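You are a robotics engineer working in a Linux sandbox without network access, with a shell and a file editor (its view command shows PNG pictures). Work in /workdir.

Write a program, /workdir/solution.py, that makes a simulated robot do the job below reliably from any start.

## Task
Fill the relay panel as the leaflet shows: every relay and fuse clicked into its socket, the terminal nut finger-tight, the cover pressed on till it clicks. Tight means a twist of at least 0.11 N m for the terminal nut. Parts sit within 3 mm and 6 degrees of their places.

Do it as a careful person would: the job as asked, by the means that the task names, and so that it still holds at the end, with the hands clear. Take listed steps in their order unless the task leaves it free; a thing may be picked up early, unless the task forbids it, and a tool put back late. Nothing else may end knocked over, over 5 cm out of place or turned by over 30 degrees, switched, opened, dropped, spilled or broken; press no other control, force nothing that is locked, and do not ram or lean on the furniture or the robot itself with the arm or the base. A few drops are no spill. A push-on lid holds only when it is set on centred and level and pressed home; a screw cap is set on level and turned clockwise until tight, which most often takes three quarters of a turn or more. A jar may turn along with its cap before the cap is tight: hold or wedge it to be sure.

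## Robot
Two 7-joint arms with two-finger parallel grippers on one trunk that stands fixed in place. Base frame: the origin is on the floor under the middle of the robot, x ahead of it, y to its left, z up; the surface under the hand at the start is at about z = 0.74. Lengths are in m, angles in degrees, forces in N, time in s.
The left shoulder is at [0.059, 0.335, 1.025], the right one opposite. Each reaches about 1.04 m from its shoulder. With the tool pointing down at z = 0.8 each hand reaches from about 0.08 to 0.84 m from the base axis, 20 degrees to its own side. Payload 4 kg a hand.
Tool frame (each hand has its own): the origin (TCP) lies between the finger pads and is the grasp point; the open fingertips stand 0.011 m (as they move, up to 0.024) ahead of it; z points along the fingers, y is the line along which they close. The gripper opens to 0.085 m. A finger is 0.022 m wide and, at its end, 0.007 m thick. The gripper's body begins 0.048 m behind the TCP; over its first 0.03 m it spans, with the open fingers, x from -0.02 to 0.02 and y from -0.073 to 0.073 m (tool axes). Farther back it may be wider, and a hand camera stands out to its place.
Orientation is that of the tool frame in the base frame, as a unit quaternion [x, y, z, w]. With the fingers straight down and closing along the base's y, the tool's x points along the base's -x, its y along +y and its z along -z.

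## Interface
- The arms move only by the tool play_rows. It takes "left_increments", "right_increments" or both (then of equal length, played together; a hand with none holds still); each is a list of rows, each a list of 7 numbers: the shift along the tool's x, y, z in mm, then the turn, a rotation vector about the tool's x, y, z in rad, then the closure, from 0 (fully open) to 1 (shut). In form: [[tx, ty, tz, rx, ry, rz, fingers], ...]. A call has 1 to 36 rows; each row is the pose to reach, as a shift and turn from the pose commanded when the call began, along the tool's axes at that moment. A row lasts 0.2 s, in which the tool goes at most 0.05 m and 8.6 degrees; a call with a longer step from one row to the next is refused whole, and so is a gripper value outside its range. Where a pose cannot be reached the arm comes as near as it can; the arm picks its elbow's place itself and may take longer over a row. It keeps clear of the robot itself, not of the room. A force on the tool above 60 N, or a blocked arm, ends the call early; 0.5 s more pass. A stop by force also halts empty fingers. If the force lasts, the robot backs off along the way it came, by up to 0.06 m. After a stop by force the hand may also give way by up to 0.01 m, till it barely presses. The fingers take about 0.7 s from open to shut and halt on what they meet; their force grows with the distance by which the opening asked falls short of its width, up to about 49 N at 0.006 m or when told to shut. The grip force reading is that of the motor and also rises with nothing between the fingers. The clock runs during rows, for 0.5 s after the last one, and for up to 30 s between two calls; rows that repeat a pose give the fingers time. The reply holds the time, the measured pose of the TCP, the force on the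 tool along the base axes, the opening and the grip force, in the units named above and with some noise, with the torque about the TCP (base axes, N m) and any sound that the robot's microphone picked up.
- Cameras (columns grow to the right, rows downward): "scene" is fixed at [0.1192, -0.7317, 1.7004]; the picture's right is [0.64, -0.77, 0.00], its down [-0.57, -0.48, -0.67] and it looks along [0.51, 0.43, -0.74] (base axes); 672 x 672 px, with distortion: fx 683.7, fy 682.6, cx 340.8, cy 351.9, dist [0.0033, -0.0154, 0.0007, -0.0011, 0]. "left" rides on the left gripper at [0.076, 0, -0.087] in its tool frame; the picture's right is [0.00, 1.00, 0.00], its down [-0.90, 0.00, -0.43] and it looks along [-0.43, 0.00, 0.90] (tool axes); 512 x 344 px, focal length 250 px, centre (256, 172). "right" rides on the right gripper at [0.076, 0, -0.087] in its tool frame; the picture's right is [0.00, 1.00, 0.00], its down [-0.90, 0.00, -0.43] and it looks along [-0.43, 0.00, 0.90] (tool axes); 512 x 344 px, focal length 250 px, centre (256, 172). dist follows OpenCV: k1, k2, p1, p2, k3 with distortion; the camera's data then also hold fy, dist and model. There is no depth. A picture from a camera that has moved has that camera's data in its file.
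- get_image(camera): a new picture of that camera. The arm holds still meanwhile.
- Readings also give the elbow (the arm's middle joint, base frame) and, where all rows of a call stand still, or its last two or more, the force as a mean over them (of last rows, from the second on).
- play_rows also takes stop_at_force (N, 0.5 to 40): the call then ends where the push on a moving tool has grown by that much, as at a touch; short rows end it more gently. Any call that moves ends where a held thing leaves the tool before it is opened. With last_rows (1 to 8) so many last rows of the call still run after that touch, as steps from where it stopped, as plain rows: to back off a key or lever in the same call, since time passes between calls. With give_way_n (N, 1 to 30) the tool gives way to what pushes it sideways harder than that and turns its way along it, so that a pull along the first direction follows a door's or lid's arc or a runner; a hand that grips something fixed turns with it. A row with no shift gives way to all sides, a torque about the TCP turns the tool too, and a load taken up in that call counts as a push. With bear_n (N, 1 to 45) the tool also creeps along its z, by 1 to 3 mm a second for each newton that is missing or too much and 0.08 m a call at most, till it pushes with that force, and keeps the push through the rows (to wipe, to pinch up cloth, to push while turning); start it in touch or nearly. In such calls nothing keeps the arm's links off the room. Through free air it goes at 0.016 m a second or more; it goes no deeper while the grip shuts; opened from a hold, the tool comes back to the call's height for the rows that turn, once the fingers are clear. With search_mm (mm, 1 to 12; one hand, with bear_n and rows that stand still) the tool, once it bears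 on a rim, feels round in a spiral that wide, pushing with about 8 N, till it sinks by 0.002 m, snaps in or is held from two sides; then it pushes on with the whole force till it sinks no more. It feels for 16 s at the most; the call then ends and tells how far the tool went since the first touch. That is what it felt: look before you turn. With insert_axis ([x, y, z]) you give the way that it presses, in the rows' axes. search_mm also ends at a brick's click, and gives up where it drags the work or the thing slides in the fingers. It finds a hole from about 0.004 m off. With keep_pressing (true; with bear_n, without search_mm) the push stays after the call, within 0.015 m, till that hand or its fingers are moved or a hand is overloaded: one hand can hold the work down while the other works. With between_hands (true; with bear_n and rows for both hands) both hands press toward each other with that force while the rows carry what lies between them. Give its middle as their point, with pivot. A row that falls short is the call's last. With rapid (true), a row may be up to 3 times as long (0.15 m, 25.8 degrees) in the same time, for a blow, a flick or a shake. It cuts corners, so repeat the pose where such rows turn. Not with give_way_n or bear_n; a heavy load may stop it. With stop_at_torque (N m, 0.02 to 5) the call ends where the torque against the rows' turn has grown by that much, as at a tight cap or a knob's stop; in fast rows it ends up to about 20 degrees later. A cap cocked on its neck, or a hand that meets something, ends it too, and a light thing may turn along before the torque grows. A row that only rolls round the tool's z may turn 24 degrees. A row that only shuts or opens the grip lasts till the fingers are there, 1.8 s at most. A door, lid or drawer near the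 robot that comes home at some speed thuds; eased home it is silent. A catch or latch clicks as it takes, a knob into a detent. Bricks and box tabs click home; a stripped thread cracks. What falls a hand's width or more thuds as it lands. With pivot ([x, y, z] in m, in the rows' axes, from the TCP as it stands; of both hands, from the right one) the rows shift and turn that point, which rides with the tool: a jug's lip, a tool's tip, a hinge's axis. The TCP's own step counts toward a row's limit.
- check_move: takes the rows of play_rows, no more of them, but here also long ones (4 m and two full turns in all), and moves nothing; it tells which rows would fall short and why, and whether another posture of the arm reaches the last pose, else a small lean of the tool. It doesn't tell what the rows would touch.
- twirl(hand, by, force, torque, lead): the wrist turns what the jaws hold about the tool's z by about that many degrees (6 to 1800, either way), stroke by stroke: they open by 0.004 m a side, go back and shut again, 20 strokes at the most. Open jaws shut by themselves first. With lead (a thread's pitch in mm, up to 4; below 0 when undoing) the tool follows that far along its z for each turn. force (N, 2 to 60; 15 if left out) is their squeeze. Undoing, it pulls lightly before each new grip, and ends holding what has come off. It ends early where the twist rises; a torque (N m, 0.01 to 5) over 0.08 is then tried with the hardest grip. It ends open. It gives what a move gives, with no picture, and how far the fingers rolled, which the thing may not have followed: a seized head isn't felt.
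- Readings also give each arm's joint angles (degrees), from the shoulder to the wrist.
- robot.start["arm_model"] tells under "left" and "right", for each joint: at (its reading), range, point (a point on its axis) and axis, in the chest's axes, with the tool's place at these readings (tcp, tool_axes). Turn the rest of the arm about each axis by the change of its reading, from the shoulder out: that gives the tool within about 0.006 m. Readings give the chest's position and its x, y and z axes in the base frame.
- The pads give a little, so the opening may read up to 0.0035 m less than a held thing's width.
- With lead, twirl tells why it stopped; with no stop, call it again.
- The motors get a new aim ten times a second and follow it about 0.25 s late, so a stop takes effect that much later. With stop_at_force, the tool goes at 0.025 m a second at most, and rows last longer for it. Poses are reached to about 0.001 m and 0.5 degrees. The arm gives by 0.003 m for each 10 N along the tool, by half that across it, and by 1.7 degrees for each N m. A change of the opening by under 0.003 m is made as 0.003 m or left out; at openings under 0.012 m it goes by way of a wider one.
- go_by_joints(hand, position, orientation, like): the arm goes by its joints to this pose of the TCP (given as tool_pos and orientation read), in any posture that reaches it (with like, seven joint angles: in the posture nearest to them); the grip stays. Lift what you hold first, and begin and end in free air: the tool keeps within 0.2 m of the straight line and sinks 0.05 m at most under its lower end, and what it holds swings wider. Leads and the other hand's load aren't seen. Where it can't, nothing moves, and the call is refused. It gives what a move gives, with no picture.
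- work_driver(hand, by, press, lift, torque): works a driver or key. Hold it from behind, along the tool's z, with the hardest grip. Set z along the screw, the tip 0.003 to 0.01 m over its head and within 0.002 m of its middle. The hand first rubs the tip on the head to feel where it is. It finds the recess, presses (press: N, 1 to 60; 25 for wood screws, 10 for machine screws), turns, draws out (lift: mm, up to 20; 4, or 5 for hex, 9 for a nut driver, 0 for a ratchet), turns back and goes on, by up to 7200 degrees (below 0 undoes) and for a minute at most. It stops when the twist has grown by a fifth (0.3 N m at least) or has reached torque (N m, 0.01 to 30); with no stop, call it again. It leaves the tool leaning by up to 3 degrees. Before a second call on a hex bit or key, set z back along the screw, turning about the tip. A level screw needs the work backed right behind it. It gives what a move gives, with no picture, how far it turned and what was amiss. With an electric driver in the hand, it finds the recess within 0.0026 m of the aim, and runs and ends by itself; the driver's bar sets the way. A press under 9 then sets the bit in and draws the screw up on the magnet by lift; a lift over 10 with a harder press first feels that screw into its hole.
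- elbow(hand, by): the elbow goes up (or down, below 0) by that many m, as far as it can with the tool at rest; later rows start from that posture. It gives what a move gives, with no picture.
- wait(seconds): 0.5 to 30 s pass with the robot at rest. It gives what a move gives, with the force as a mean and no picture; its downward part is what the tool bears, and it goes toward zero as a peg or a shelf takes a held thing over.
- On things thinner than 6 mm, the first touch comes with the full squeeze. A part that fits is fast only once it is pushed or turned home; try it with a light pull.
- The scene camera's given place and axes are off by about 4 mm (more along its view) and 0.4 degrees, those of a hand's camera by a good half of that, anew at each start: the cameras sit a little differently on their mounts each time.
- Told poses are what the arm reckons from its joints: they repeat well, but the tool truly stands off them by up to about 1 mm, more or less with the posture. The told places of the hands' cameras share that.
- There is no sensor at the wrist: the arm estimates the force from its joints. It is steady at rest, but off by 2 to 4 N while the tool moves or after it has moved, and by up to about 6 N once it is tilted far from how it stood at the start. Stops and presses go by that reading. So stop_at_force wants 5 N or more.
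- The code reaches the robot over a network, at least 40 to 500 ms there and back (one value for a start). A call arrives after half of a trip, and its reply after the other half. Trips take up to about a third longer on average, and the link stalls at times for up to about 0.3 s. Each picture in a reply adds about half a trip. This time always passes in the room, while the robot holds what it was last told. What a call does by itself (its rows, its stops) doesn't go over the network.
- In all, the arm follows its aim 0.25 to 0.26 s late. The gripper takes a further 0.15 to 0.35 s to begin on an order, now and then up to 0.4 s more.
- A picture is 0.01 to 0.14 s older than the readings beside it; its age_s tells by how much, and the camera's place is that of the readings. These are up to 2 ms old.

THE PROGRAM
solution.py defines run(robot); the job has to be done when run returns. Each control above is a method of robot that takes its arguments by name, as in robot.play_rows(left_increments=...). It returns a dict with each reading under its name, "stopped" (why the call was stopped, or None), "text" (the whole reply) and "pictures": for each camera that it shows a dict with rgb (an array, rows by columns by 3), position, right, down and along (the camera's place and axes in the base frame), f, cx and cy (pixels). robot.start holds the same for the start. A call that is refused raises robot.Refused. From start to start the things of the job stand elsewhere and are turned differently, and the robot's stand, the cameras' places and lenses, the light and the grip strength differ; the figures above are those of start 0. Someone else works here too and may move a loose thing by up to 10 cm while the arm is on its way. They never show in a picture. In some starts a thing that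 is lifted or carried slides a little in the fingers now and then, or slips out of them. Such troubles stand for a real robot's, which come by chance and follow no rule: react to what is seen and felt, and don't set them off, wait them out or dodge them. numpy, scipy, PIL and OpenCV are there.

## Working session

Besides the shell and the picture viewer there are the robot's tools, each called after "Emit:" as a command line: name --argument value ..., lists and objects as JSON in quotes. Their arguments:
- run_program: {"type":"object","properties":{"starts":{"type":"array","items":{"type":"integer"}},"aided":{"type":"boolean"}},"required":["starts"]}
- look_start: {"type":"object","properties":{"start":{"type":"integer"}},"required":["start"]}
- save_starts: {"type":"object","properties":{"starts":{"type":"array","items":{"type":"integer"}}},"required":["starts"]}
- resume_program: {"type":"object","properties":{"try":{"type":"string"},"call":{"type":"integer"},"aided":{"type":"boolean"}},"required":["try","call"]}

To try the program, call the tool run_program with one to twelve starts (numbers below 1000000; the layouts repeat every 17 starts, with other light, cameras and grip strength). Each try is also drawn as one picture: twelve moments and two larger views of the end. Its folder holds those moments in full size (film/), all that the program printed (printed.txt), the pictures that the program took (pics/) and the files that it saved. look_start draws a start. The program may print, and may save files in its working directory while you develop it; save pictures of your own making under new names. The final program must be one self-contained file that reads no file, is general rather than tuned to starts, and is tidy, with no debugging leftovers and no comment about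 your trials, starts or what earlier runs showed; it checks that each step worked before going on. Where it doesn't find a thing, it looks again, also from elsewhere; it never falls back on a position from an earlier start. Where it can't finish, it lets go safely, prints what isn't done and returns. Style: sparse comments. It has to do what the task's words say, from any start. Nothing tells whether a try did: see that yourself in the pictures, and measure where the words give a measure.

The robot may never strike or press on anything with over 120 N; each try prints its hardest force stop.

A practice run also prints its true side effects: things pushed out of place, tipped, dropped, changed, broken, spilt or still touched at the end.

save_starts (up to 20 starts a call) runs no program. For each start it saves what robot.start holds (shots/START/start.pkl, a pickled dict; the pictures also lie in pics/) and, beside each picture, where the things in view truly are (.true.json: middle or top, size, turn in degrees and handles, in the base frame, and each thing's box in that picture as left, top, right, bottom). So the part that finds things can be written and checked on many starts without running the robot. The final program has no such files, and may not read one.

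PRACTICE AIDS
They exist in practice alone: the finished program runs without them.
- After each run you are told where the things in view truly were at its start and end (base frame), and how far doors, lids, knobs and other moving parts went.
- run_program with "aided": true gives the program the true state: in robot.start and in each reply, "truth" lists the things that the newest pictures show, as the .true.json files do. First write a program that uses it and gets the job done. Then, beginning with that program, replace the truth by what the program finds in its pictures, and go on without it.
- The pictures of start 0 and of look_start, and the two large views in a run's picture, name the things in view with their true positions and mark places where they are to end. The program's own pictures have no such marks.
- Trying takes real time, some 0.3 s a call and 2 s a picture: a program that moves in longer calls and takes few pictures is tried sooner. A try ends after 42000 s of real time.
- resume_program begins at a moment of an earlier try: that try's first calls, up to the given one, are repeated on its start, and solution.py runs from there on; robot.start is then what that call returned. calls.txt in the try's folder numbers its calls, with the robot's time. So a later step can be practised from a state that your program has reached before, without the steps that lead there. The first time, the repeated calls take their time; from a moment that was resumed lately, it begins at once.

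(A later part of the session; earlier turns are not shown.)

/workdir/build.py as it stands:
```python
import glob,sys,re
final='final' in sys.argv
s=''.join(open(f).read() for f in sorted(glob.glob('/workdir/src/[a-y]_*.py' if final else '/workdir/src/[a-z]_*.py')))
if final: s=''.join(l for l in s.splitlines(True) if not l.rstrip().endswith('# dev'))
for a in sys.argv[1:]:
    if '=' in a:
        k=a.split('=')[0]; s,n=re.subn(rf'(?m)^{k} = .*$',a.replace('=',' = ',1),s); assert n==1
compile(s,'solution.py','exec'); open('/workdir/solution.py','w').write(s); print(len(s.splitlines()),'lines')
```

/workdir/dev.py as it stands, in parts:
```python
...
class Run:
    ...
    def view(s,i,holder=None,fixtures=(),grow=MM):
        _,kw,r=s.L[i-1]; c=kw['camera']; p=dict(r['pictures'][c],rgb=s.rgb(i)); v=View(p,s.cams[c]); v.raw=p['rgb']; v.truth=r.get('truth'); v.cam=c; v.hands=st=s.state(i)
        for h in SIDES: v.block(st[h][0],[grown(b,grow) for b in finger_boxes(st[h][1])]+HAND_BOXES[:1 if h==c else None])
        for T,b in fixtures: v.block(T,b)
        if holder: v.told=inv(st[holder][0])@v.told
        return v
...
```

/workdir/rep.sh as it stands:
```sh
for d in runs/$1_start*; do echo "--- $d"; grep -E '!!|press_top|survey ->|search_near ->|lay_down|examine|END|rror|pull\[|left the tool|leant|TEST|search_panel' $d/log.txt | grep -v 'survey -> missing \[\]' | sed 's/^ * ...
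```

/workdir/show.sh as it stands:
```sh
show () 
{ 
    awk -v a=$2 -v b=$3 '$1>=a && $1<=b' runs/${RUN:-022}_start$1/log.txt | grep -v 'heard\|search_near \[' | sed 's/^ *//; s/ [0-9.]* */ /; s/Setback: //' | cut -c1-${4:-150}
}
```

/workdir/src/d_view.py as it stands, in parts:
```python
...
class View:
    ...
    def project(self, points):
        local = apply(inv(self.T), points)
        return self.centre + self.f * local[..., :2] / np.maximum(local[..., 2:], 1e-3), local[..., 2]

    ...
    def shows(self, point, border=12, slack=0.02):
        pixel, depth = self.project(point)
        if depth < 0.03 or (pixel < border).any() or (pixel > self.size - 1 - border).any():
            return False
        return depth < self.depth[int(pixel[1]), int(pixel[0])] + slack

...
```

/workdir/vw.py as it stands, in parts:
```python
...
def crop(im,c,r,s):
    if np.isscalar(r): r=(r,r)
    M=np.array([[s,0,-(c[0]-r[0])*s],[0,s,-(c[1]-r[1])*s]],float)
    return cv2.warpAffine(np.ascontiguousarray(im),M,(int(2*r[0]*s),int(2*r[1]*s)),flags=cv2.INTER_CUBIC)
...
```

Emit:
run_program --starts '[106,107,108,114,115,116,117,118]' --aided true

```text
start 106: the program ran to its end; ended at 2167 s after 981 calls; force stops 0; side effects: none; picture: runs/026_start106/film.png
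truly, at the start (base frame, m): grey panel relay middle [0.737, -0.126, 0.754], turned -22.0 degrees; black panel relay middle [0.661, 0.242, 0.754], turned -162.0 degrees; purple panel relay middle [0.722, 0.152, 0.759], turned -26.0 degrees; black panel relay middle [0.678, 0.298, 0.754], turned -169.0 degrees; grey panel relay middle [0.444, 0.098, 0.754], turned 136.0 degrees; green thirty amp fuse middle [0.839, 0.119, 0.744], turned -74.0 degrees; blue sixty amp fuse middle [0.732, 0.009, 0.744], turned 117.0 degrees; yellow twenty amp fuse middle [0.731, -0.065, 0.744], turned 119.0 degrees; red fifty amp fuse middle [0.506, -0.152, 0.744], turned 99.0 degrees; orange forty amp fuse middle [0.343, -0.08, 0.744], turned -98.0 degrees; red fifty amp fuse middle [0.727, -0.218, 0.744], turned 177.0 degrees; yellow twenty amp fuse middle [0.397, 0.262, 0.744], turned 46.0 degrees; orange forty amp fuse middle [0.499, -0.058, 0.744], turned 41.0 degrees; green thirty amp fuse middle [0.473, 0.018, 0.744], turned 134.0 degrees; blue sixty amp fuse middle [0.875, 0.057, 0.744], turned -40.0 degrees; terminal nut middle [0.462, -0.164, 0.749], turned 46.0 degrees
truly, at the end (base frame, m): grey panel relay middle [0.666, -0.288, 0.79], turned 90.0 degrees; black panel relay middle [0.666, -0.149, 0.79], turned 90.0 degrees; purple panel relay middle [0.666, -0.195, 0.79], turned -90.0 degrees; black panel relay middle [0.666, -0.242, 0.79], turned -90.0 degrees; grey panel relay middle [0.666, -0.103, 0.791], turned 90.0 degrees; green thirty amp fuse middle [0.573, -0.103, 0.788], turned 90.0 degrees; blue sixty amp fuse middle [0.612, -0.288, 0.788], turned 90.0 degrees; yellow twenty amp fuse middle [0.573, -0.196, 0.788], turned 90.0 degrees; red fifty amp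 fuse middle [0.612, -0.104, 0.788], turned -90.0 degrees; orange forty amp fuse middle [0.612, -0.195, 0.788], turned 90.0 degrees; red fifty amp fuse middle [0.573, -0.241, 0.788], turned 90.0 degrees; yellow twenty amp fuse middle [0.612, -0.149, 0.788], turned 90.0 degrees; orange forty amp fuse middle [0.573, -0.287, 0.789], turned 90.0 degrees; green thirty amp fuse middle [0.612, -0.242, 0.788], turned 90.0 degrees; blue sixty amp fuse middle [0.573, -0.149, 0.788], turned 90.0 degrees; terminal nut middle [0.592, -0.322, 0.794], turned 46.0 degrees
seated 17 clock 2167 real 1885 cpu 45

start 107: the program ran to its end; ended at 2160 s after 842 calls; force stops 0; side effects: none; picture: runs/026_start107/film.png
truly, at the start (base frame, m): grey panel relay middle [0.501, 0.177, 0.754], turned -164.0 degrees; black panel relay middle [0.506, 0.304, 0.754], turned 77.0 degrees; purple panel relay middle [0.371, 0.042, 0.754], turned 77.0 degrees; black panel relay middle [0.745, 0.132, 0.754], turned -88.0 degrees; grey panel relay middle [0.388, 0.327, 0.754], turned 145.0 degrees; green thirty amp fuse middle [0.451, 0.393, 0.744], turned 126.0 degrees; blue sixty amp fuse middle [0.417, 0.158, 0.744], turned 5.0 degrees; yellow twenty amp fuse middle [0.765, 0.19, 0.744], turned -84.0 degrees; red fifty amp fuse middle [0.35, 0.179, 0.744], turned -178.0 degrees; orange forty amp fuse middle [0.469, 0.069, 0.744], turned -173.0 degrees; red fifty amp fuse middle [0.588, 0.459, 0.744], turned 111.0 degrees; yellow twenty amp fuse middle [0.485, 0.469, 0.744], turned 69.0 degrees; orange forty amp fuse middle [0.752, 0.375, 0.744], turned 98.0 degrees; green thirty amp fuse middle [0.47, 0.13, 0.744], turned 91.0 degrees; blue sixty amp fuse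 middle [0.598, 0.17, 0.747], turned -5.0 degrees; terminal nut middle [0.456, -0.092, 0.749], turned -131.0 degrees
truly, at the end (base frame, m): grey panel relay middle [0.666, 0.096, 0.79], turned -90.0 degrees; black panel relay middle [0.666, -0.042, 0.79], turned 90.0 degrees; purple panel relay middle [0.666, 0.005, 0.791], turned 90.0 degrees; black panel relay middle [0.666, 0.051, 0.791], turned 90.0 degrees; grey panel relay middle [0.666, -0.087, 0.79], turned 90.0 degrees; green thirty amp fuse middle [0.612, -0.042, 0.788], turned 90.0 degrees; blue sixty amp fuse middle [0.573, 0.051, 0.788], turned -90.0 degrees; yellow twenty amp fuse middle [0.612, 0.051, 0.788], turned 90.0 degrees; red fifty amp fuse middle [0.612, 0.097, 0.788], turned -90.0 degrees; orange forty amp fuse middle [0.612, 0.005, 0.788], turned 90.0 degrees; red fifty amp fuse middle [0.573, -0.041, 0.788], turned 90.0 degrees; yellow twenty amp fuse middle [0.573, 0.005, 0.788], turned -90.0 degrees; orange forty amp fuse middle [0.573, -0.088, 0.788], turned 90.0 degrees; green thirty amp fuse middle [0.573, 0.097, 0.788], turned -90.0 degrees; blue sixty amp fuse middle [0.612, -0.087, 0.788], turned 90.0 degrees; terminal nut middle [0.592, -0.122, 0.794], turned -90.0 degrees
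seated 17 clock 2160 real 1801 cpu 36

start 108: the program ran to its end; ended at 2125 s after 1017 calls; force stops 0; side effects: none; picture: runs/026_start108/film.png
truly, at the start (base frame, m): grey panel relay middle [0.677, 0.334, 0.758], turned 89.0 degrees; black panel relay middle [0.626, 0.343, 0.754], turned -160.0 degrees; purple panel relay middle [0.473, 0.013, 0.754], turned 78.0 degrees; black panel relay middle [0.396, 0.167, 0.754], turned 122.0 degrees; grey panel relay middle [0.574, 0.062, 0.754], turned 85.0 degrees; green thirty amp fuse middle [0.826, 0.276, 0.744], turned -96.0 degrees; blue sixty amp fuse middle [0.705, 0.201, 0.749], turned -146.0 degrees; yellow twenty amp fuse middle [0.472, 0.185, 0.744], turned 49.0 degrees; red fifty amp fuse middle [0.761, 0.019, 0.744], turned -117.0 degrees; orange forty amp fuse middle [0.59, 0.356, 0.744], turned -113.0 degrees; red fifty amp fuse middle [0.753, -0.136, 0.744], turned 16.0 degrees; yellow twenty amp fuse middle [0.661, 0.409, 0.744], turned -28.0 degrees; orange forty amp fuse middle [0.645, 0.057, 0.744], turned -109.0 degrees; green thirty amp fuse middle [0.448, 0.238, 0.744], turned -87.0 degrees; blue sixty amp fuse middle [0.371, 0.026, 0.744], turned 67.0 degrees; terminal nut middle [0.512, -0.214, 0.749], turned 33.0 degrees
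truly, at the end (base frame, m): grey panel relay middle [0.666, -0.188, 0.791], turned 90.0 degrees; black panel relay middle [0.666, -0.141, 0.79], turned 90.0 degrees; purple panel relay middle [0.666, -0.095, 0.79], turned -90.0 degrees; black panel relay middle [0.666, -0.05, 0.791], turned 90.0 degrees; grey panel relay middle [0.666, -0.004, 0.79], turned 90.0 degrees; green thirty amp fuse middle [0.573, -0.004, 0.788], turned 90.0 degrees; blue sixty amp fuse middle [0.573, -0.05, 0.788], turned -90.0 degrees; yellow twenty amp fuse middle [0.612, -0.05, 0.788], turned 90.0 degrees; red fifty amp fuse middle [0.612, -0.004, 0.788], turned 90.0 degrees; orange forty amp fuse middle [0.612, -0.096, 0.788], turned -90.0 degrees; red fifty amp fuse middle [0.573, -0.142, 0.788], turned 90.0 degrees; yellow twenty amp fuse middle [0.573, -0.096, 0.788], turned 90.0 degrees; orange forty amp fuse middle [0.573, -0.188, 0.788], turned -90.0 degrees; green thirty amp fuse middle [0.612, -0.141, 0.788], turned -90.0 degrees; blue sixty amp fuse middle [0.612, -0.188, 0.788], turned 90.0 degrees; terminal nut middle [0.592, -0.222, 0.794], turned -45.0 degrees
seated 17 clock 2125 real 1841 cpu 51

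start 114: the program ran to its end; ended at 1969 s after 930 calls; force stops 0; side effects: none; picture: runs/026_start114/film.png
truly, at the start (base frame, m): grey panel relay middle [0.599, 0.298, 0.754], turned -2.0 degrees; black panel relay middle [0.616, 0.176, 0.762], turned 163.0 degrees; purple panel relay middle [0.734, 0.015, 0.754], turned -145.0 degrees; black panel relay middle [0.321, 0.053, 0.754], turned -141.0 degrees; grey panel relay middle [0.425, -0.12, 0.754], turned -115.0 degrees; green thirty amp fuse middle [0.448, -0.207, 0.744], turned 36.0 degrees; blue sixty amp fuse middle [0.352, -0.057, 0.744], turned 53.0 degrees; yellow twenty amp fuse middle [0.453, 0.015, 0.744], turned 129.0 degrees; red fifty amp fuse middle [0.418, -0.032, 0.744], turned -5.0 degrees; orange forty amp fuse middle [0.454, 0.102, 0.744], turned 23.0 degrees; red fifty amp fuse middle [0.497, -0.155, 0.744], turned -102.0 degrees; yellow twenty amp fuse middle [0.624, 0.021, 0.76], turned 4.0 degrees; orange forty amp fuse middle [0.755, -0.164, 0.744], turned -97.0 degrees; green thirty amp fuse middle [0.795, 0.146, 0.744], turned 169.0 degrees; blue sixty amp fuse middle [0.813, 0.231, 0.744], turned -26.0 degrees; terminal nut middle [0.493, -0.326, 0.749], turned -20.0 degrees
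truly, at the end (base frame, m): grey panel relay middle [0.666, -0.103, 0.791], turned 90.0 degrees; black panel relay middle [0.666, -0.149, 0.79], turned 90.0 degrees; purple panel relay middle [0.666, -0.195, 0.791], turned 90.0 degrees; black panel relay middle [0.666, -0.242, 0.79], turned 90.0 degrees; grey panel relay middle [0.666, -0.288, 0.79], turned 90.0 degrees; green thirty amp fuse middle [0.612, -0.241, 0.788], turned 90.0 degrees; blue sixty amp fuse middle [0.612, -0.287, 0.788], turned 90.0 degrees; yellow twenty amp fuse middle [0.612, -0.149, 0.788], turned 90.0 degrees; red fifty amp fuse middle [0.573, -0.241, 0.788], turned 90.0 degrees; orange forty amp fuse middle [0.612, -0.195, 0.788], turned 90.0 degrees; red fifty amp fuse middle [0.612, -0.104, 0.788], turned 90.0 degrees; yellow twenty amp fuse middle [0.573, -0.195, 0.788], turned -90.0 degrees; orange forty amp fuse middle [0.573, -0.287, 0.788], turned 90.0 degrees; green thirty amp fuse middle [0.573, -0.104, 0.788], turned 90.0 degrees; blue sixty amp fuse middle [0.573, -0.149, 0.788], turned 90.0 degrees; terminal nut middle [0.592, -0.322, 0.794], turned 2.0 degrees
seated 17 clock 1969 real 1667 cpu 43

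start 115: the program ran to its end; ended at 1967 s after 877 calls; force stops 0; side effects: none; picture: runs/026_start115/film.png
truly, at the start (base frame, m): grey panel relay middle [0.667, 0.275, 0.762], turned -127.0 degrees; black panel relay middle [0.499, -0.016, 0.754], turned 6.0 degrees; purple panel relay middle [0.67, 0.388, 0.754], turned -180.0 degrees; black panel relay middle [0.558, 0.109, 0.758], turned -173.0 degrees; grey panel relay middle [0.462, 0.037, 0.754], turned -101.0 degrees; green thirty amp fuse middle [0.521, -0.19, 0.744], turned -89.0 degrees; blue sixty amp fuse middle [0.537, 0.372, 0.744], turned 164.0 degrees; yellow twenty amp fuse middle [0.384, 0.117, 0.744], turned 84.0 degrees; red fifty amp fuse middle [0.87, 0.227, 0.744], turned 57.0 degrees; orange forty amp fuse middle [0.482, 0.134, 0.744], turned 127.0 degrees; red fifty amp fuse middle [0.763, 0.164, 0.744], turned 90.0 degrees; yellow twenty amp fuse middle [0.553, 0.05, 0.744], turned -129.0 degrees; orange forty amp fuse middle [0.774, 0.088, 0.744], turned -107.0 degrees; green thirty amp fuse middle [0.55, 0.254, 0.744], turned -42.0 degrees; blue sixty amp fuse middle [0.699, 0.22, 0.761], turned 0.0 degrees; terminal nut middle [0.44, -0.158, 0.749], turned 135.0 degrees
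truly, at the end (base frame, m): grey panel relay middle [0.716, -0.187, 0.79], turned 90.0 degrees; black panel relay middle [0.716, -0.049, 0.79], turned 90.0 degrees; purple panel relay middle [0.716, -0.095, 0.79], turned 90.0 degrees; black panel relay middle [0.716, -0.142, 0.791], turned 90.0 degrees; grey panel relay middle [0.716, -0.003, 0.79], turned 90.0 degrees; green thirty amp fuse middle [0.662, -0.141, 0.788], turned -90.0 degrees; blue sixty amp fuse middle [0.662, -0.187, 0.788], turned 90.0 degrees; yellow twenty amp fuse middle [0.623, -0.095, 0.788], turned 90.0 degrees; red fifty amp fuse middle [0.623, -0.141, 0.788], turned 90.0 degrees; orange forty amp fuse middle [0.662, -0.096, 0.788], turned 90.0 degrees; red fifty amp fuse middle [0.662, -0.003, 0.788], turned 90.0 degrees; yellow twenty amp fuse middle [0.662, -0.049, 0.788], turned 90.0 degrees; orange forty amp fuse middle [0.623, -0.187, 0.789], turned 90.0 degrees; green thirty amp fuse middle [0.623, -0.003, 0.788], turned 90.0 degrees; blue sixty amp fuse middle [0.623, -0.049, 0.788], turned 90.0 degrees; terminal nut middle [0.642, -0.222, 0.794], turned 179.0 degrees
seated 17 clock 1967 real 1640 cpu 39

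start 116: the program ran to its end; ended at 2172 s after 910 calls; force stops 0; side effects: none; picture: runs/026_start116/film.png
truly, at the start (base frame, m): grey panel relay middle [0.768, 0.142, 0.754], turned 92.0 degrees; black panel relay middle [0.465, 0.295, 0.754], turned 100.0 degrees; purple panel relay middle [0.802, 0.206, 0.754], turned 109.0 degrees; black panel relay middle [0.688, 0.351, 0.754], turned -94.0 degrees; grey panel relay middle [0.738, -0.045, 0.754], turned -59.0 degrees; green thirty amp fuse middle [0.477, -0.105, 0.744], turned 90.0 degrees; blue sixty amp fuse middle [0.433, -0.178, 0.744], turned 105.0 degrees; yellow twenty amp fuse middle [0.33, 0.124, 0.744], turned 141.0 degrees; red fifty amp fuse middle [0.596, -0.006, 0.751], turned -172.0 degrees; orange forty amp fuse middle [0.482, -0.004, 0.744], turned -173.0 degrees; red fifty amp fuse middle [0.383, 0.013, 0.744], turned 62.0 degrees; yellow twenty amp fuse middle [0.443, 0.221, 0.744], turned 150.0 degrees; orange forty amp fuse middle [0.619, 0.175, 0.752], turned -74.0 degrees; green thirty amp fuse middle [0.448, 0.106, 0.744], turned -172.0 degrees; blue sixty amp fuse middle [0.605, 0.283, 0.749], turned -115.0 degrees; terminal nut middle [0.386, -0.13, 0.749], turned 159.0 degrees
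truly, at the end (base frame, m): grey panel relay middle [0.666, -0.054, 0.791], turned 90.0 degrees; black panel relay middle [0.666, -0.099, 0.79], turned 90.0 degrees; purple panel relay middle [0.666, -0.146, 0.79], turned 90.0 degrees; black panel relay middle [0.666, -0.192, 0.79], turned 90.0 degrees; grey panel relay middle [0.666, -0.238, 0.79], turned 90.0 degrees; green thirty amp fuse middle [0.573, -0.054, 0.788], turned 90.0 degrees; blue sixty amp fuse middle [0.612, -0.237, 0.788], turned 90.0 degrees; yellow twenty amp fuse middle [0.612, -0.099, 0.788], turned 90.0 degrees; red fifty amp fuse middle [0.573, -0.191, 0.788], turned 90.0 degrees; orange forty amp fuse middle [0.612, -0.146, 0.788], turned 90.0 degrees; red fifty amp fuse middle [0.612, -0.053, 0.788], turned 90.0 degrees; yellow twenty amp fuse middle [0.573, -0.145, 0.788], turned 90.0 degrees; orange forty amp fuse middle [0.573, -0.237, 0.788], turned 90.0 degrees; green thirty amp fuse middle [0.612, -0.191, 0.788], turned 90.0 degrees; blue sixty amp fuse middle [0.573, -0.1, 0.788], turned 90.0 degrees; terminal nut middle [0.592, -0.272, 0.794], turned 179.0 degrees
seated 17 clock 2171 real 1757 cpu 41

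start 117: the program ran to its end; ended at 2995 s after 1372 calls; force stops 0; side effects: none; picture: runs/026_start117/film.png
truly, at the start (base frame, m): grey panel relay middle [0.477, 0.394, 0.754], turned -23.0 degrees; black panel relay middle [0.695, 0.481, 0.754], turned -161.0 degrees; purple panel relay middle [0.498, 0.048, 0.754], turned 32.0 degrees; black panel relay middle [0.761, 0.248, 0.758], turned -18.0 degrees; grey panel relay middle [0.493, 0.3, 0.754], turned 174.0 degrees; green thirty amp fuse middle [0.556, 0.267, 0.747], turned 39.0 degrees; blue sixty amp fuse middle [0.437, 0.155, 0.744], turned 111.0 degrees; yellow twenty amp fuse middle [0.818, 0.413, 0.744], turned 57.0 degrees; red fifty amp fuse middle [0.672, 0.359, 0.752], turned -8.0 degrees; orange forty amp fuse middle [0.586, 0.36, 0.765], turned -112.0 degrees; red fifty amp fuse middle [0.562, -0.109, 0.744], turned -102.0 degrees; yellow twenty amp fuse middle [0.697, 0.156, 0.748], turned -67.0 degrees; orange forty amp fuse middle [0.748, 0.147, 0.752], turned 7.0 degrees; green thirty amp fuse middle [0.761, 0.171, 0.744], turned -21.0 degrees; blue sixty amp fuse middle [0.571, 0.176, 0.75], turned -43.0 degrees; terminal nut middle [0.718, -0.286, 0.749], turned -158.0 degrees
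truly, at the end (base frame, m): grey panel relay middle [0.716, -0.088, 0.79], turned 90.0 degrees; black panel relay middle [0.716, 0.05, 0.79], turned 90.0 degrees; purple panel relay middle [0.716, 0.005, 0.79], turned 90.0 degrees; black panel relay middle [0.716, -0.041, 0.79], turned 90.0 degrees; grey panel relay middle [0.716, 0.096, 0.79], turned -90.0 degrees; green thirty amp fuse middle [0.662, -0.041, 0.788], turned 90.0 degrees; blue sixty amp fuse middle [0.623, 0.051, 0.788], turned 90.0 degrees; yellow twenty amp fuse middle [0.662, 0.051, 0.788], turned -90.0 degrees; red fifty amp fuse middle [0.623, -0.041, 0.788], turned 90.0 degrees; orange forty amp fuse middle [0.662, 0.004, 0.788], turned 90.0 degrees; red fifty amp fuse middle [0.662, 0.097, 0.788], turned 90.0 degrees; yellow twenty amp fuse middle [0.623, 0.004, 0.788], turned 90.0 degrees; orange forty amp fuse middle [0.623, -0.087, 0.788], turned -90.0 degrees; green thirty amp fuse middle [0.623, 0.097, 0.788], turned 90.0 degrees; blue sixty amp fuse middle [0.662, -0.088, 0.788], turned 90.0 degrees; terminal nut middle [0.642, -0.122, 0.794], turned -134.0 degrees
seated 17 clock 2995 real 2350 cpu 132

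start 118: the program ran to its end; ended at 2183 s after 982 calls; force stops 0; side effects: none; picture: runs/026_start118/film.png
truly, at the start (base frame, m): grey panel relay middle [0.531, 0.098, 0.754], turned -173.0 degrees; black panel relay middle [0.618, 0.185, 0.767], turned 14.0 degrees; purple panel relay middle [0.404, 0.076, 0.754], turned 104.0 degrees; black panel relay middle [0.442, -0.067, 0.754], turned 179.0 degrees; grey panel relay middle [0.452, -0.011, 0.754], turned -75.0 degrees; green thirty amp fuse middle [0.563, -0.017, 0.747], turned -30.0 degrees; blue sixty amp fuse middle [0.485, -0.119, 0.744], turned -43.0 degrees; yellow twenty amp fuse middle [0.773, 0.179, 0.744], turned 96.0 degrees; red fifty amp fuse middle [0.744, 0.262, 0.752], turned -88.0 degrees; orange forty amp fuse middle [0.484, 0.154, 0.744], turned -81.0 degrees; red fifty amp fuse middle [0.376, 0.152, 0.744], turned 134.0 degrees; yellow twenty amp fuse middle [0.658, 0.071, 0.748], turned 158.0 degrees; orange forty amp fuse middle [0.805, 0.091, 0.744], turned -123.0 degrees; green thirty amp fuse middle [0.657, 0.044, 0.751], turned -95.0 degrees; blue sixty amp fuse middle [0.4, 0.274, 0.744], turned 150.0 degrees; terminal nut middle [0.595, -0.29, 0.749], turned -49.0 degrees
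truly, at the end (base frame, m): grey panel relay middle [0.716, -0.003, 0.79], turned 90.0 degrees; black panel relay middle [0.716, -0.141, 0.791], turned 90.0 degrees; purple panel relay middle [0.716, -0.095, 0.79], turned 90.0 degrees; black panel relay middle [0.716, -0.049, 0.79], turned 90.0 degrees; grey panel relay middle [0.716, -0.188, 0.79], turned 90.0 degrees; green thirty amp fuse middle [0.662, -0.141, 0.788], turned 90.0 degrees; blue sixty amp fuse middle [0.623, -0.049, 0.788], turned 90.0 degrees; yellow twenty amp fuse middle [0.662, -0.049, 0.788], turned 90.0 degrees; red fifty amp fuse middle [0.623, -0.141, 0.788], turned 90.0 degrees; orange forty amp fuse middle [0.662, -0.095, 0.788], turned 90.0 degrees; red fifty amp fuse middle [0.662, -0.003, 0.788], turned 90.0 degrees; yellow twenty amp fuse middle [0.623, -0.096, 0.788], turned 90.0 degrees; orange forty amp fuse middle [0.623, -0.187, 0.788], turned 90.0 degrees; green thirty amp fuse middle [0.623, -0.003, 0.788], turned 90.0 degrees; blue sixty amp fuse middle [0.662, -0.188, 0.788], turned 90.0 degrees; terminal nut middle [0.642, -0.222, 0.794], turned -45.0 degrees
seated 17 clock 2183 real 1801 cpu 59
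```

```bash
cd /workdir && cp final_v1.py solution.py && bash rep.sh 026 140 12
```

```text
--- runs/026_start106
162 346.1  !! the purple relay cannot be handed over as it is held.
249 502.6   lay_down right
465 956.2  plan -> blue fuse at [0.874 0.057 0.744] q0.56 tilt81 err [-1.  -0.3 -0.1] t87 left high c10.0 w0 o0 lean30 pull[-130.    0.    0
528 lay_down left
572 plan -> blue fuse at [0.875 0.057 0.745] q0.71 tilt88 err [-0.3 -0.5  0.7] t87 left high c10.0 w0 o0 lean30 pull[-130.    0.    0.]
580 plan -> blue fuse at [0.875 0.057 0.744] q0.68 tilt87 err [ 0.2 -0.2 -0.4] t87 left high c10.0 w0 o0 lean30 pull[-130.    0.    0.]
604 search_near -> missing []
604 plan -> blue fuse at [0.849 0.073 0.743] q0.66 tilt86 err [ 0.4 -0.8 -1.2] t87 left top c10.0 w0 o0 lean20 pull[-80.   0.   0.]
611 plan -> blue fuse at [0.85  0.074 0.744] q0.63 tilt87 err [ 1.2 -0.5 -0.1] t87 left top c10.0 w0 o0 lean20 pull[-80.   0.   0.]
628 search_near -> missing []
641 lay_down left
741 lay_down right
--- runs/026_start107
830 !! the cover has slid in the fingers.
830 examine right
840 !! All parts are in, the nut is tight and the cover is on.
842 END [ 0.6195 -0.0094] [([0.592, -0.122, 0.794], -90.0, 0)]
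--- runs/026_start108
260 495.8  !! the grey relay has slid in the fingers.
260 495.8  examine right
396 761.0  !! the orange fuse has slid in the fingers.
396 761.0  examine right
449 856.4  !! the green fuse has slid in the fingers.
449 856.4  examine right
566 lay_down left
605 !! the blue fuse has slid in the fingers.
605 examine right
653 !! the yellow fuse has slid in the fingers.
653 examine right
688 !! a pose is out of the right arm's reach.
--- runs/026_start114
397 761.6  plan -> green fuse at [0.796 0.146 0.744] q0.58 tilt85 err [ 0.9  0.  -0.1] t87 left top c10.0 w0 o0 lean10 pull[-45.   0.   0.]
485 950.0  plan -> green fuse at [0.796 0.146 0.744] q0.58 tilt85 err [ 0.9  0.  -0.1] t87 left top c10.0 w0 o0 lean10 pull[-45.   0.   0.]
493 964.3   plan -> green fuse at [0.796 0.146 0.744] q0.67 tilt88 err [0.9 0.4 0.5] t87 left top c10.0 w0 o0 lean10 pull[-45.   0.   0.]
518 search_near -> missing []
518 plan -> green fuse at [0.751 0.143 0.743] q0.72 tilt86 err [ 1.1 -0.  -0.9] t87 left high c10.0 w0 o0 lean10 pull[-12.   7.   0.]
2x 576 lay_down left
738 lay_down right
928 !! All parts are in, the nut is tight and the cover is on.
930 END [ 0.6205 -0.2094] [([0.592, -0.322, 0.794], 2.0, 0)]
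--- runs/026_start115
222 454.7  !! the black relay has slid in the fingers.
222 454.7  examine right
447 901.7  !! the green fuse has slid in the fingers.
447 901.7  examine right
735 !! the fingers did not get the nut (opening 0 mm).
875 !! All parts are in, the nut is tight and the cover is on.
877 END [ 0.6698 -0.1089] [([0.642, -0.222, 0.794], 179.0, 0)]
--- runs/026_start116
238 509.1   lay_down right
575 lay_down left
652 !! the yellow fuse has slid in the fingers.
652 examine right
706 !! the red fuse has slid in the fingers.
706 examine right
908 !! All parts are in, the nut is tight and the cover is on.
910 END [ 0.6193 -0.1589] [([0.592, -0.272, 0.794], 179.0, 0)]
--- runs/026_start117
164 345.8  !! the fingers did not get the purple relay (opening 0 mm).
173 357.8  search_near -> missing []
229 454.2   lay_down left
297 587.0  !! the fingers did not get the grey relay (opening 32 mm).
541 !! the green fuse is not where it was seen.
558 search_near -> missing [('fuse', 'green')]
604 survey -> missing [('fuse', 'green')]
604 !! no green fuse is to be seen.
666 !! the fingers did not get the yellow fuse (opening 23 mm).
666 plan -> yellow fuse at [0.701 0.156 0.747] q0.72 tilt76 err [-1.  -0.1 -0.1] t72 left top c10.0 w0 o0 lean0 pull[-12.   7.   0.]
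680 lay_down left
735 plan -> red fuse at [0.672 0.359 0.751] q0.69 tilt88 err [-0.3 -0.3 -0.9] t87 left top c10.0 w0 o0 lean0 pull[ 7. 12.  0.]
--- runs/026_start118
294 612.6  plan -> yellow fuse at [0.658 0.072 0.749] q0.64 tilt66 err [-0.3  0.9  0.5] t67 right high c10.0 w0 o0 lean10 pull[-35.  -0.   0
388 801.9   plan -> green fuse at [0.657 0.044 0.751] q0.48 tilt86 err [-0.3  0.4  0.1] t90 right high c10.0 w0 o0 lean10 pull[-130.    0.  
404 836.5   plan -> green fuse at [0.657 0.044 0.751] q0.53 tilt89 err [-0.1  0.1 -0. ] t90 right high c10.0 w0 o0 lean10 pull[-130.    0.  
430 890.0  search_near -> missing []
444 914.2   lay_down left
542 plan -> green fuse at [0.655 0.048 0.751] q0.60 tilt86 err [ 0.2  1.1 -0.2] t89 left top c10.0 w0 o0 lean0 pull[-130.    0.    0.]
568 search_near -> missing []
568 plan -> green fuse at [0.623 0.058 0.744] q0.63 tilt86 err [-0.3  1.8 -0.3] t87 left top c10.0 w0 o0 lean0 pull[-80.   0.   0.]
575 plan -> green fuse at [0.622 0.057 0.744] q0.61 tilt83 err [-0.6  1.1 -0. ] t87 left top c10.0 w0 o0 lean0 pull[-80.   0.   0.]
592 search_near -> missing []
690 lay_down left
980 !! All parts are in, the nut is tight and the cover is on.
```

```bash
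cd /workdir; . ./show.sh; RUN=026 show 108 664 860 150 | grep -v -E 'measure_load|close_on|wiggle|line_up|note moved|feel ->' | head -36; echo ------; RUN=026 show 117 530 625 150 | head -20;  echo; grep -h '!!' runs/026_start{106,117}/log.txt | awk '$1>660' | cut -c1-110
```

```text
670 fit ==== red fuse
670 plan -> red fuse at [ 0.753 -0.137  0.744] q0.68 tilt85 err [-0.1 -1.2  0.4] t87 right move c7.6 w37 o53 lean0
670 pick red fuse
678 plan -> red fuse at [ 0.753 -0.137  0.744] q0.67 tilt87 err [ 0.1 -1.   0.4] t87 right move c7.5 w37 o53 lean0
688 !! a pose is out of the right arm's reach.
688 plan -> red fuse at [ 0.753 -0.137  0.744] q0.67 tilt87 err [ 4.1 -9.   0.4] t87 right move c7.6 w35 o51 lean0
688 pick red fuse
695 plan -> red fuse at [ 0.75  -0.13   0.745] q0.66 tilt83 err [ 0.5 -1.7  0.8] t87 right pass c3.0 w29 o45 lean7
708 !! the fingers did not get the red fuse (opening 0 mm).
708 plan -> red fuse at [ 0.759 -0.123  0.745] q0.70 tilt88 err [ 0.7 -1.1  0.5] t87 right low c10.0 w0 o0 lean10 pull[ -7. -12.   0.]
708 pick red fuse
715 plan -> red fuse at [ 0.759 -0.124  0.744] q0.76 tilt88 err [ 0.5 -1.5  0. ] t87 right low c10.0 w0 o0 lean10 pull[ -7. -12.   0.]
730 search_near -> missing []
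730 plan -> red fuse at [ 0.754 -0.131  0.743] q0.75 tilt88 err [ 0.1 -1.3 -0.6] t87 right high c10.0 w0 o0 lean10 pull[ -7. -12.   0.]
730 pick red fuse
737 plan -> red fuse at [ 0.754 -0.131  0.745] q0.68 tilt88 err [-0.  -1.2  0.8] t87 right move c8.4 w33 o49 lean2
744 lay_down right
751 plan -> red fuse at [0.445 0.008 0.746] q0.68 tilt90 err [-167.1   12.1  -42.3] t0 right pass c1.2 w29 o45 lean0
751 pick red fuse
758 plan -> red fuse at [0.441 0.011 0.745] q0.74 tilt85 err [ 0.2 -1.1  0.7] t87 right pass c1.4 w29 o45 lean5
764 hand_over right
780 insert left
783 !! the red fuse has slid in the fingers.
783 examine left
788 insert left
798 fit ==== orange fuse
798 plan -> orange fuse at [0.645 0.056 0.745] q0.69 tilt90 err [-0.1 -0.8  0.7] t87 left move c7.2 w40 o56 lean0
798 pick orange fuse
807 plan -> orange fuse at [0.646 0.058 0.744] q0.68 tilt88 err [ 1.1  0.6 -0.4] t87 left move c7.2 w40 o56 lean0
813 lay_down left
820 plan -> orange fuse at [0.455 0.005 0.746] q0.68 tilt90 err [-156.7  100.8  -42.4] t0 left pass c1.2 w29 o45 lean0
820 pick orange fuse
826 plan -> orange fuse at [0.454 0.004 0.744] q0.71 tilt87 err [-0.  -0.2 -0.2] t87 left pass c1.7 w29 o45 lean4
832 hand_over left
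848 insert right
853 !! the orange fuse has slid in the fingers.
------
530 fit ==== green fuse
530 plan -> green fuse at [ 0.966 -0.403  0.756] q0.28 tilt171 err [ 304.4 -362.   -31.8] t0 right move c7.8 w9 o25 lean41
530 pick green fuse
541 !! the green fuse is not where it was seen.
558 search_near -> missing [('fuse', 'green')]
558 survey 
604 survey -> missing [('fuse', 'green')]
604 !! no green fuse is to be seen.
604 fit ==== blue fuse
604 plan -> blue fuse at [0.437 0.155 0.744] q0.61 tilt86 err [-0.3  0.5 -0.1] t87 left pass c1.8 w29 o45 lean4
604 pick blue fuse
611 plan -> blue fuse at [0.437 0.155 0.743] q0.69 tilt80 err [ 0.1  0.3 -0.6] t87 left pass c1.3 w29 o45 lean1
615 close_on -> 28.9 F[2.  0.  1.7]
617 hand_over left
618 REFUSED go_by_joints it found no way there; nothing moved

 979 2163.3 !! All parts are in, the nut is tight and the cover is on.
 666 1326.6  !! Setback: the fingers did not get the yellow fuse (opening 23 mm).
1083 2225.3  !! Setback: the green fuse is not where it was seen.
1370 2990.1 !! All parts are in, the nut is tight and the cover is on.
```

```bash
cd /workdir && grep -E 'green|survey' runs/026_start117/log.txt | grep -v measure_load | sed 's/^ *//; s/ [0-9.]* */ /' | cut -c1-140 | head -40; cat > t.py <<'E'
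from dev import *
R=Run('026_start117')
idx=[i+1 for i,e in enumerate(R.L) if e[0]=='get_image' and 558<i+1<=604]
rows=[]
for P in ([0.556,0.267,0.747],[0.761,0.171,0.744]):
    V=[R.view(i) for i in idx]; V=sorted([v for v in V if v.shows(np.array(P))],key=lambda v:np.linalg.norm(v.eye-P))[:7]
    rows.append(np.hstack([crop(v.raw,v.project(np.array(P))[0],30,3.4) for v in V]))
w=min(r.shape[1] for r in rows); cv2.imwrite('o.png',np.vstack([r[:,:w] for r in rows])[...,::-1])
E
OMP_NUM_THREADS=1 python t.py
```

```text
0 0.0 survey 
60 139.9 survey -> missing []
449 878.9 fit ==== green fuse
449 878.9  plan -> green fuse at [0.556 0.266 0.747] q0.63 tilt81 err [ 0.3 -0.7 -0.2] t76 left pass c2.9 w29 o39 lean11
449 878.9  plan -> green fuse at [ 0.966 -0.403  0.756] q0.28 tilt171 err [ 205.4 -574.    12.2] t87 right move c7.7 w9 o25 lean41
449 878.9  pick green fuse
456 895.4   plan -> green fuse at [0.556 0.267 0.747] q0.60 tilt74 err [-0.3 -0.3 -0.1] t76 left pass c3.8 w29 o39 lean8
530 fit ==== green fuse
530 plan -> green fuse at [ 0.966 -0.403  0.756] q0.28 tilt171 err [ 304.4 -362.   -31.8] t0 right move c7.8 w9 o25 lean41
530 pick green fuse
541 !! Setback: the green fuse is not where it was seen.
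558 search_near -> missing [('fuse', 'green')]
558 survey 
604 survey -> missing [('fuse', 'green')]
604 !! Setback: no green fuse is to be seen.
744 survey 
792 survey -> missing [('fuse', 'green')]
806 survey 
853 survey -> missing []
867 survey 
914 survey -> missing []
928 survey 
975 survey -> missing []
1074 fit ==== green fuse
1074 plan -> green fuse at [ 0.958 -0.415  0.747] q0.35 tilt87 err [ 296.3 -374.   -41.1] t0 right high c10.0 w0 o0 lean40 pull[-130.    0. 
1074 pick green fuse
1083 !! Setback: the green fuse is not where it was seen.
1100 search_near -> missing [('fuse', 'green')]
1100 survey 
1146 survey -> missing []
1146 plan -> green fuse at [0.758 0.17  0.744] q0.62 tilt85 err [-1.1 -0.9 -0.2] t87 left top c10.0 w0 o0 lean10 pull[ 7. 12.  0.]
1146 pick green fuse
1153 plan -> green fuse at [0.757 0.171 0.744] q0.62 tilt87 err [-1.5 -0.2 -0.1] t87 left high c10.0 w0 o0 lean10 pull[-12.  -7.   0.]
1168 plan -> green fuse at [0.751 0.165 0.745] q0.61 tilt83 err [-0.9 -0.3  0.9] t87 left move c7.4 w37 o53 lean0
1168 pick green fuse
1175 plan -> green fuse at [0.752 0.165 0.743] q0.62 tilt86 err [-0.2 -0.1 -0.7] t87 left move c7.4 w40 o56 lean0
1189 plan -> green fuse at [0.468 0.01  0.746] q0.62 tilt90 err [-194.2   51.4  -41.9] t0 left pass c1.4 w29 o45 lean0
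1189 pick green fuse
1196 plan -> green fuse at [0.467 0.01  0.744] q0.67 tilt86 err [-0.6 -0.1 -0.2] t87 left pass c1.7 w29 o45 lean4
```

View /workdir/o.png

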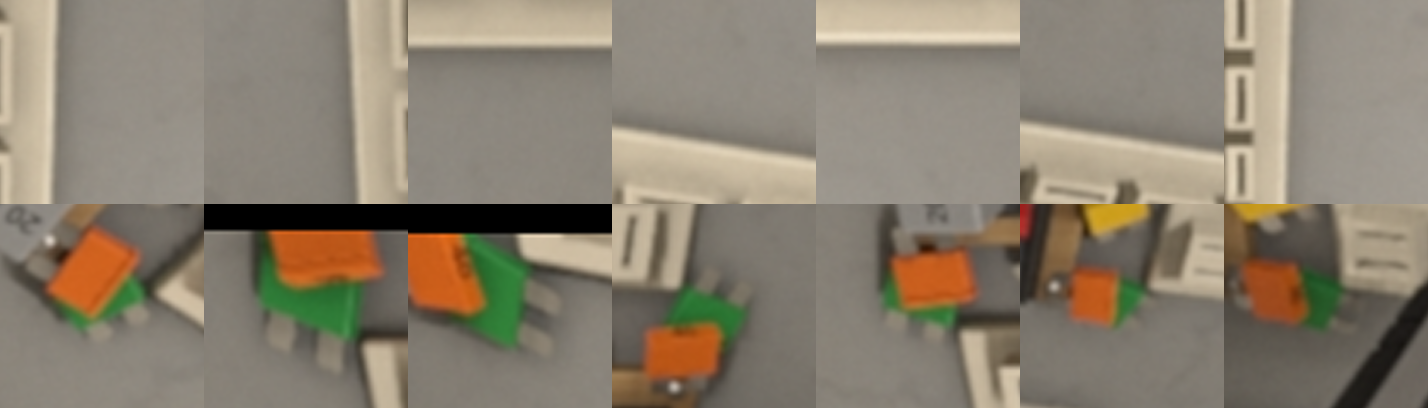

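```bash
cd /workdir && python build.py final && cmp solution.py final_v1.py && cmp solution.py runs/025_start102/solution.py && echo "final file unchanged"
```

```text
2205 lines
final file unchanged
```

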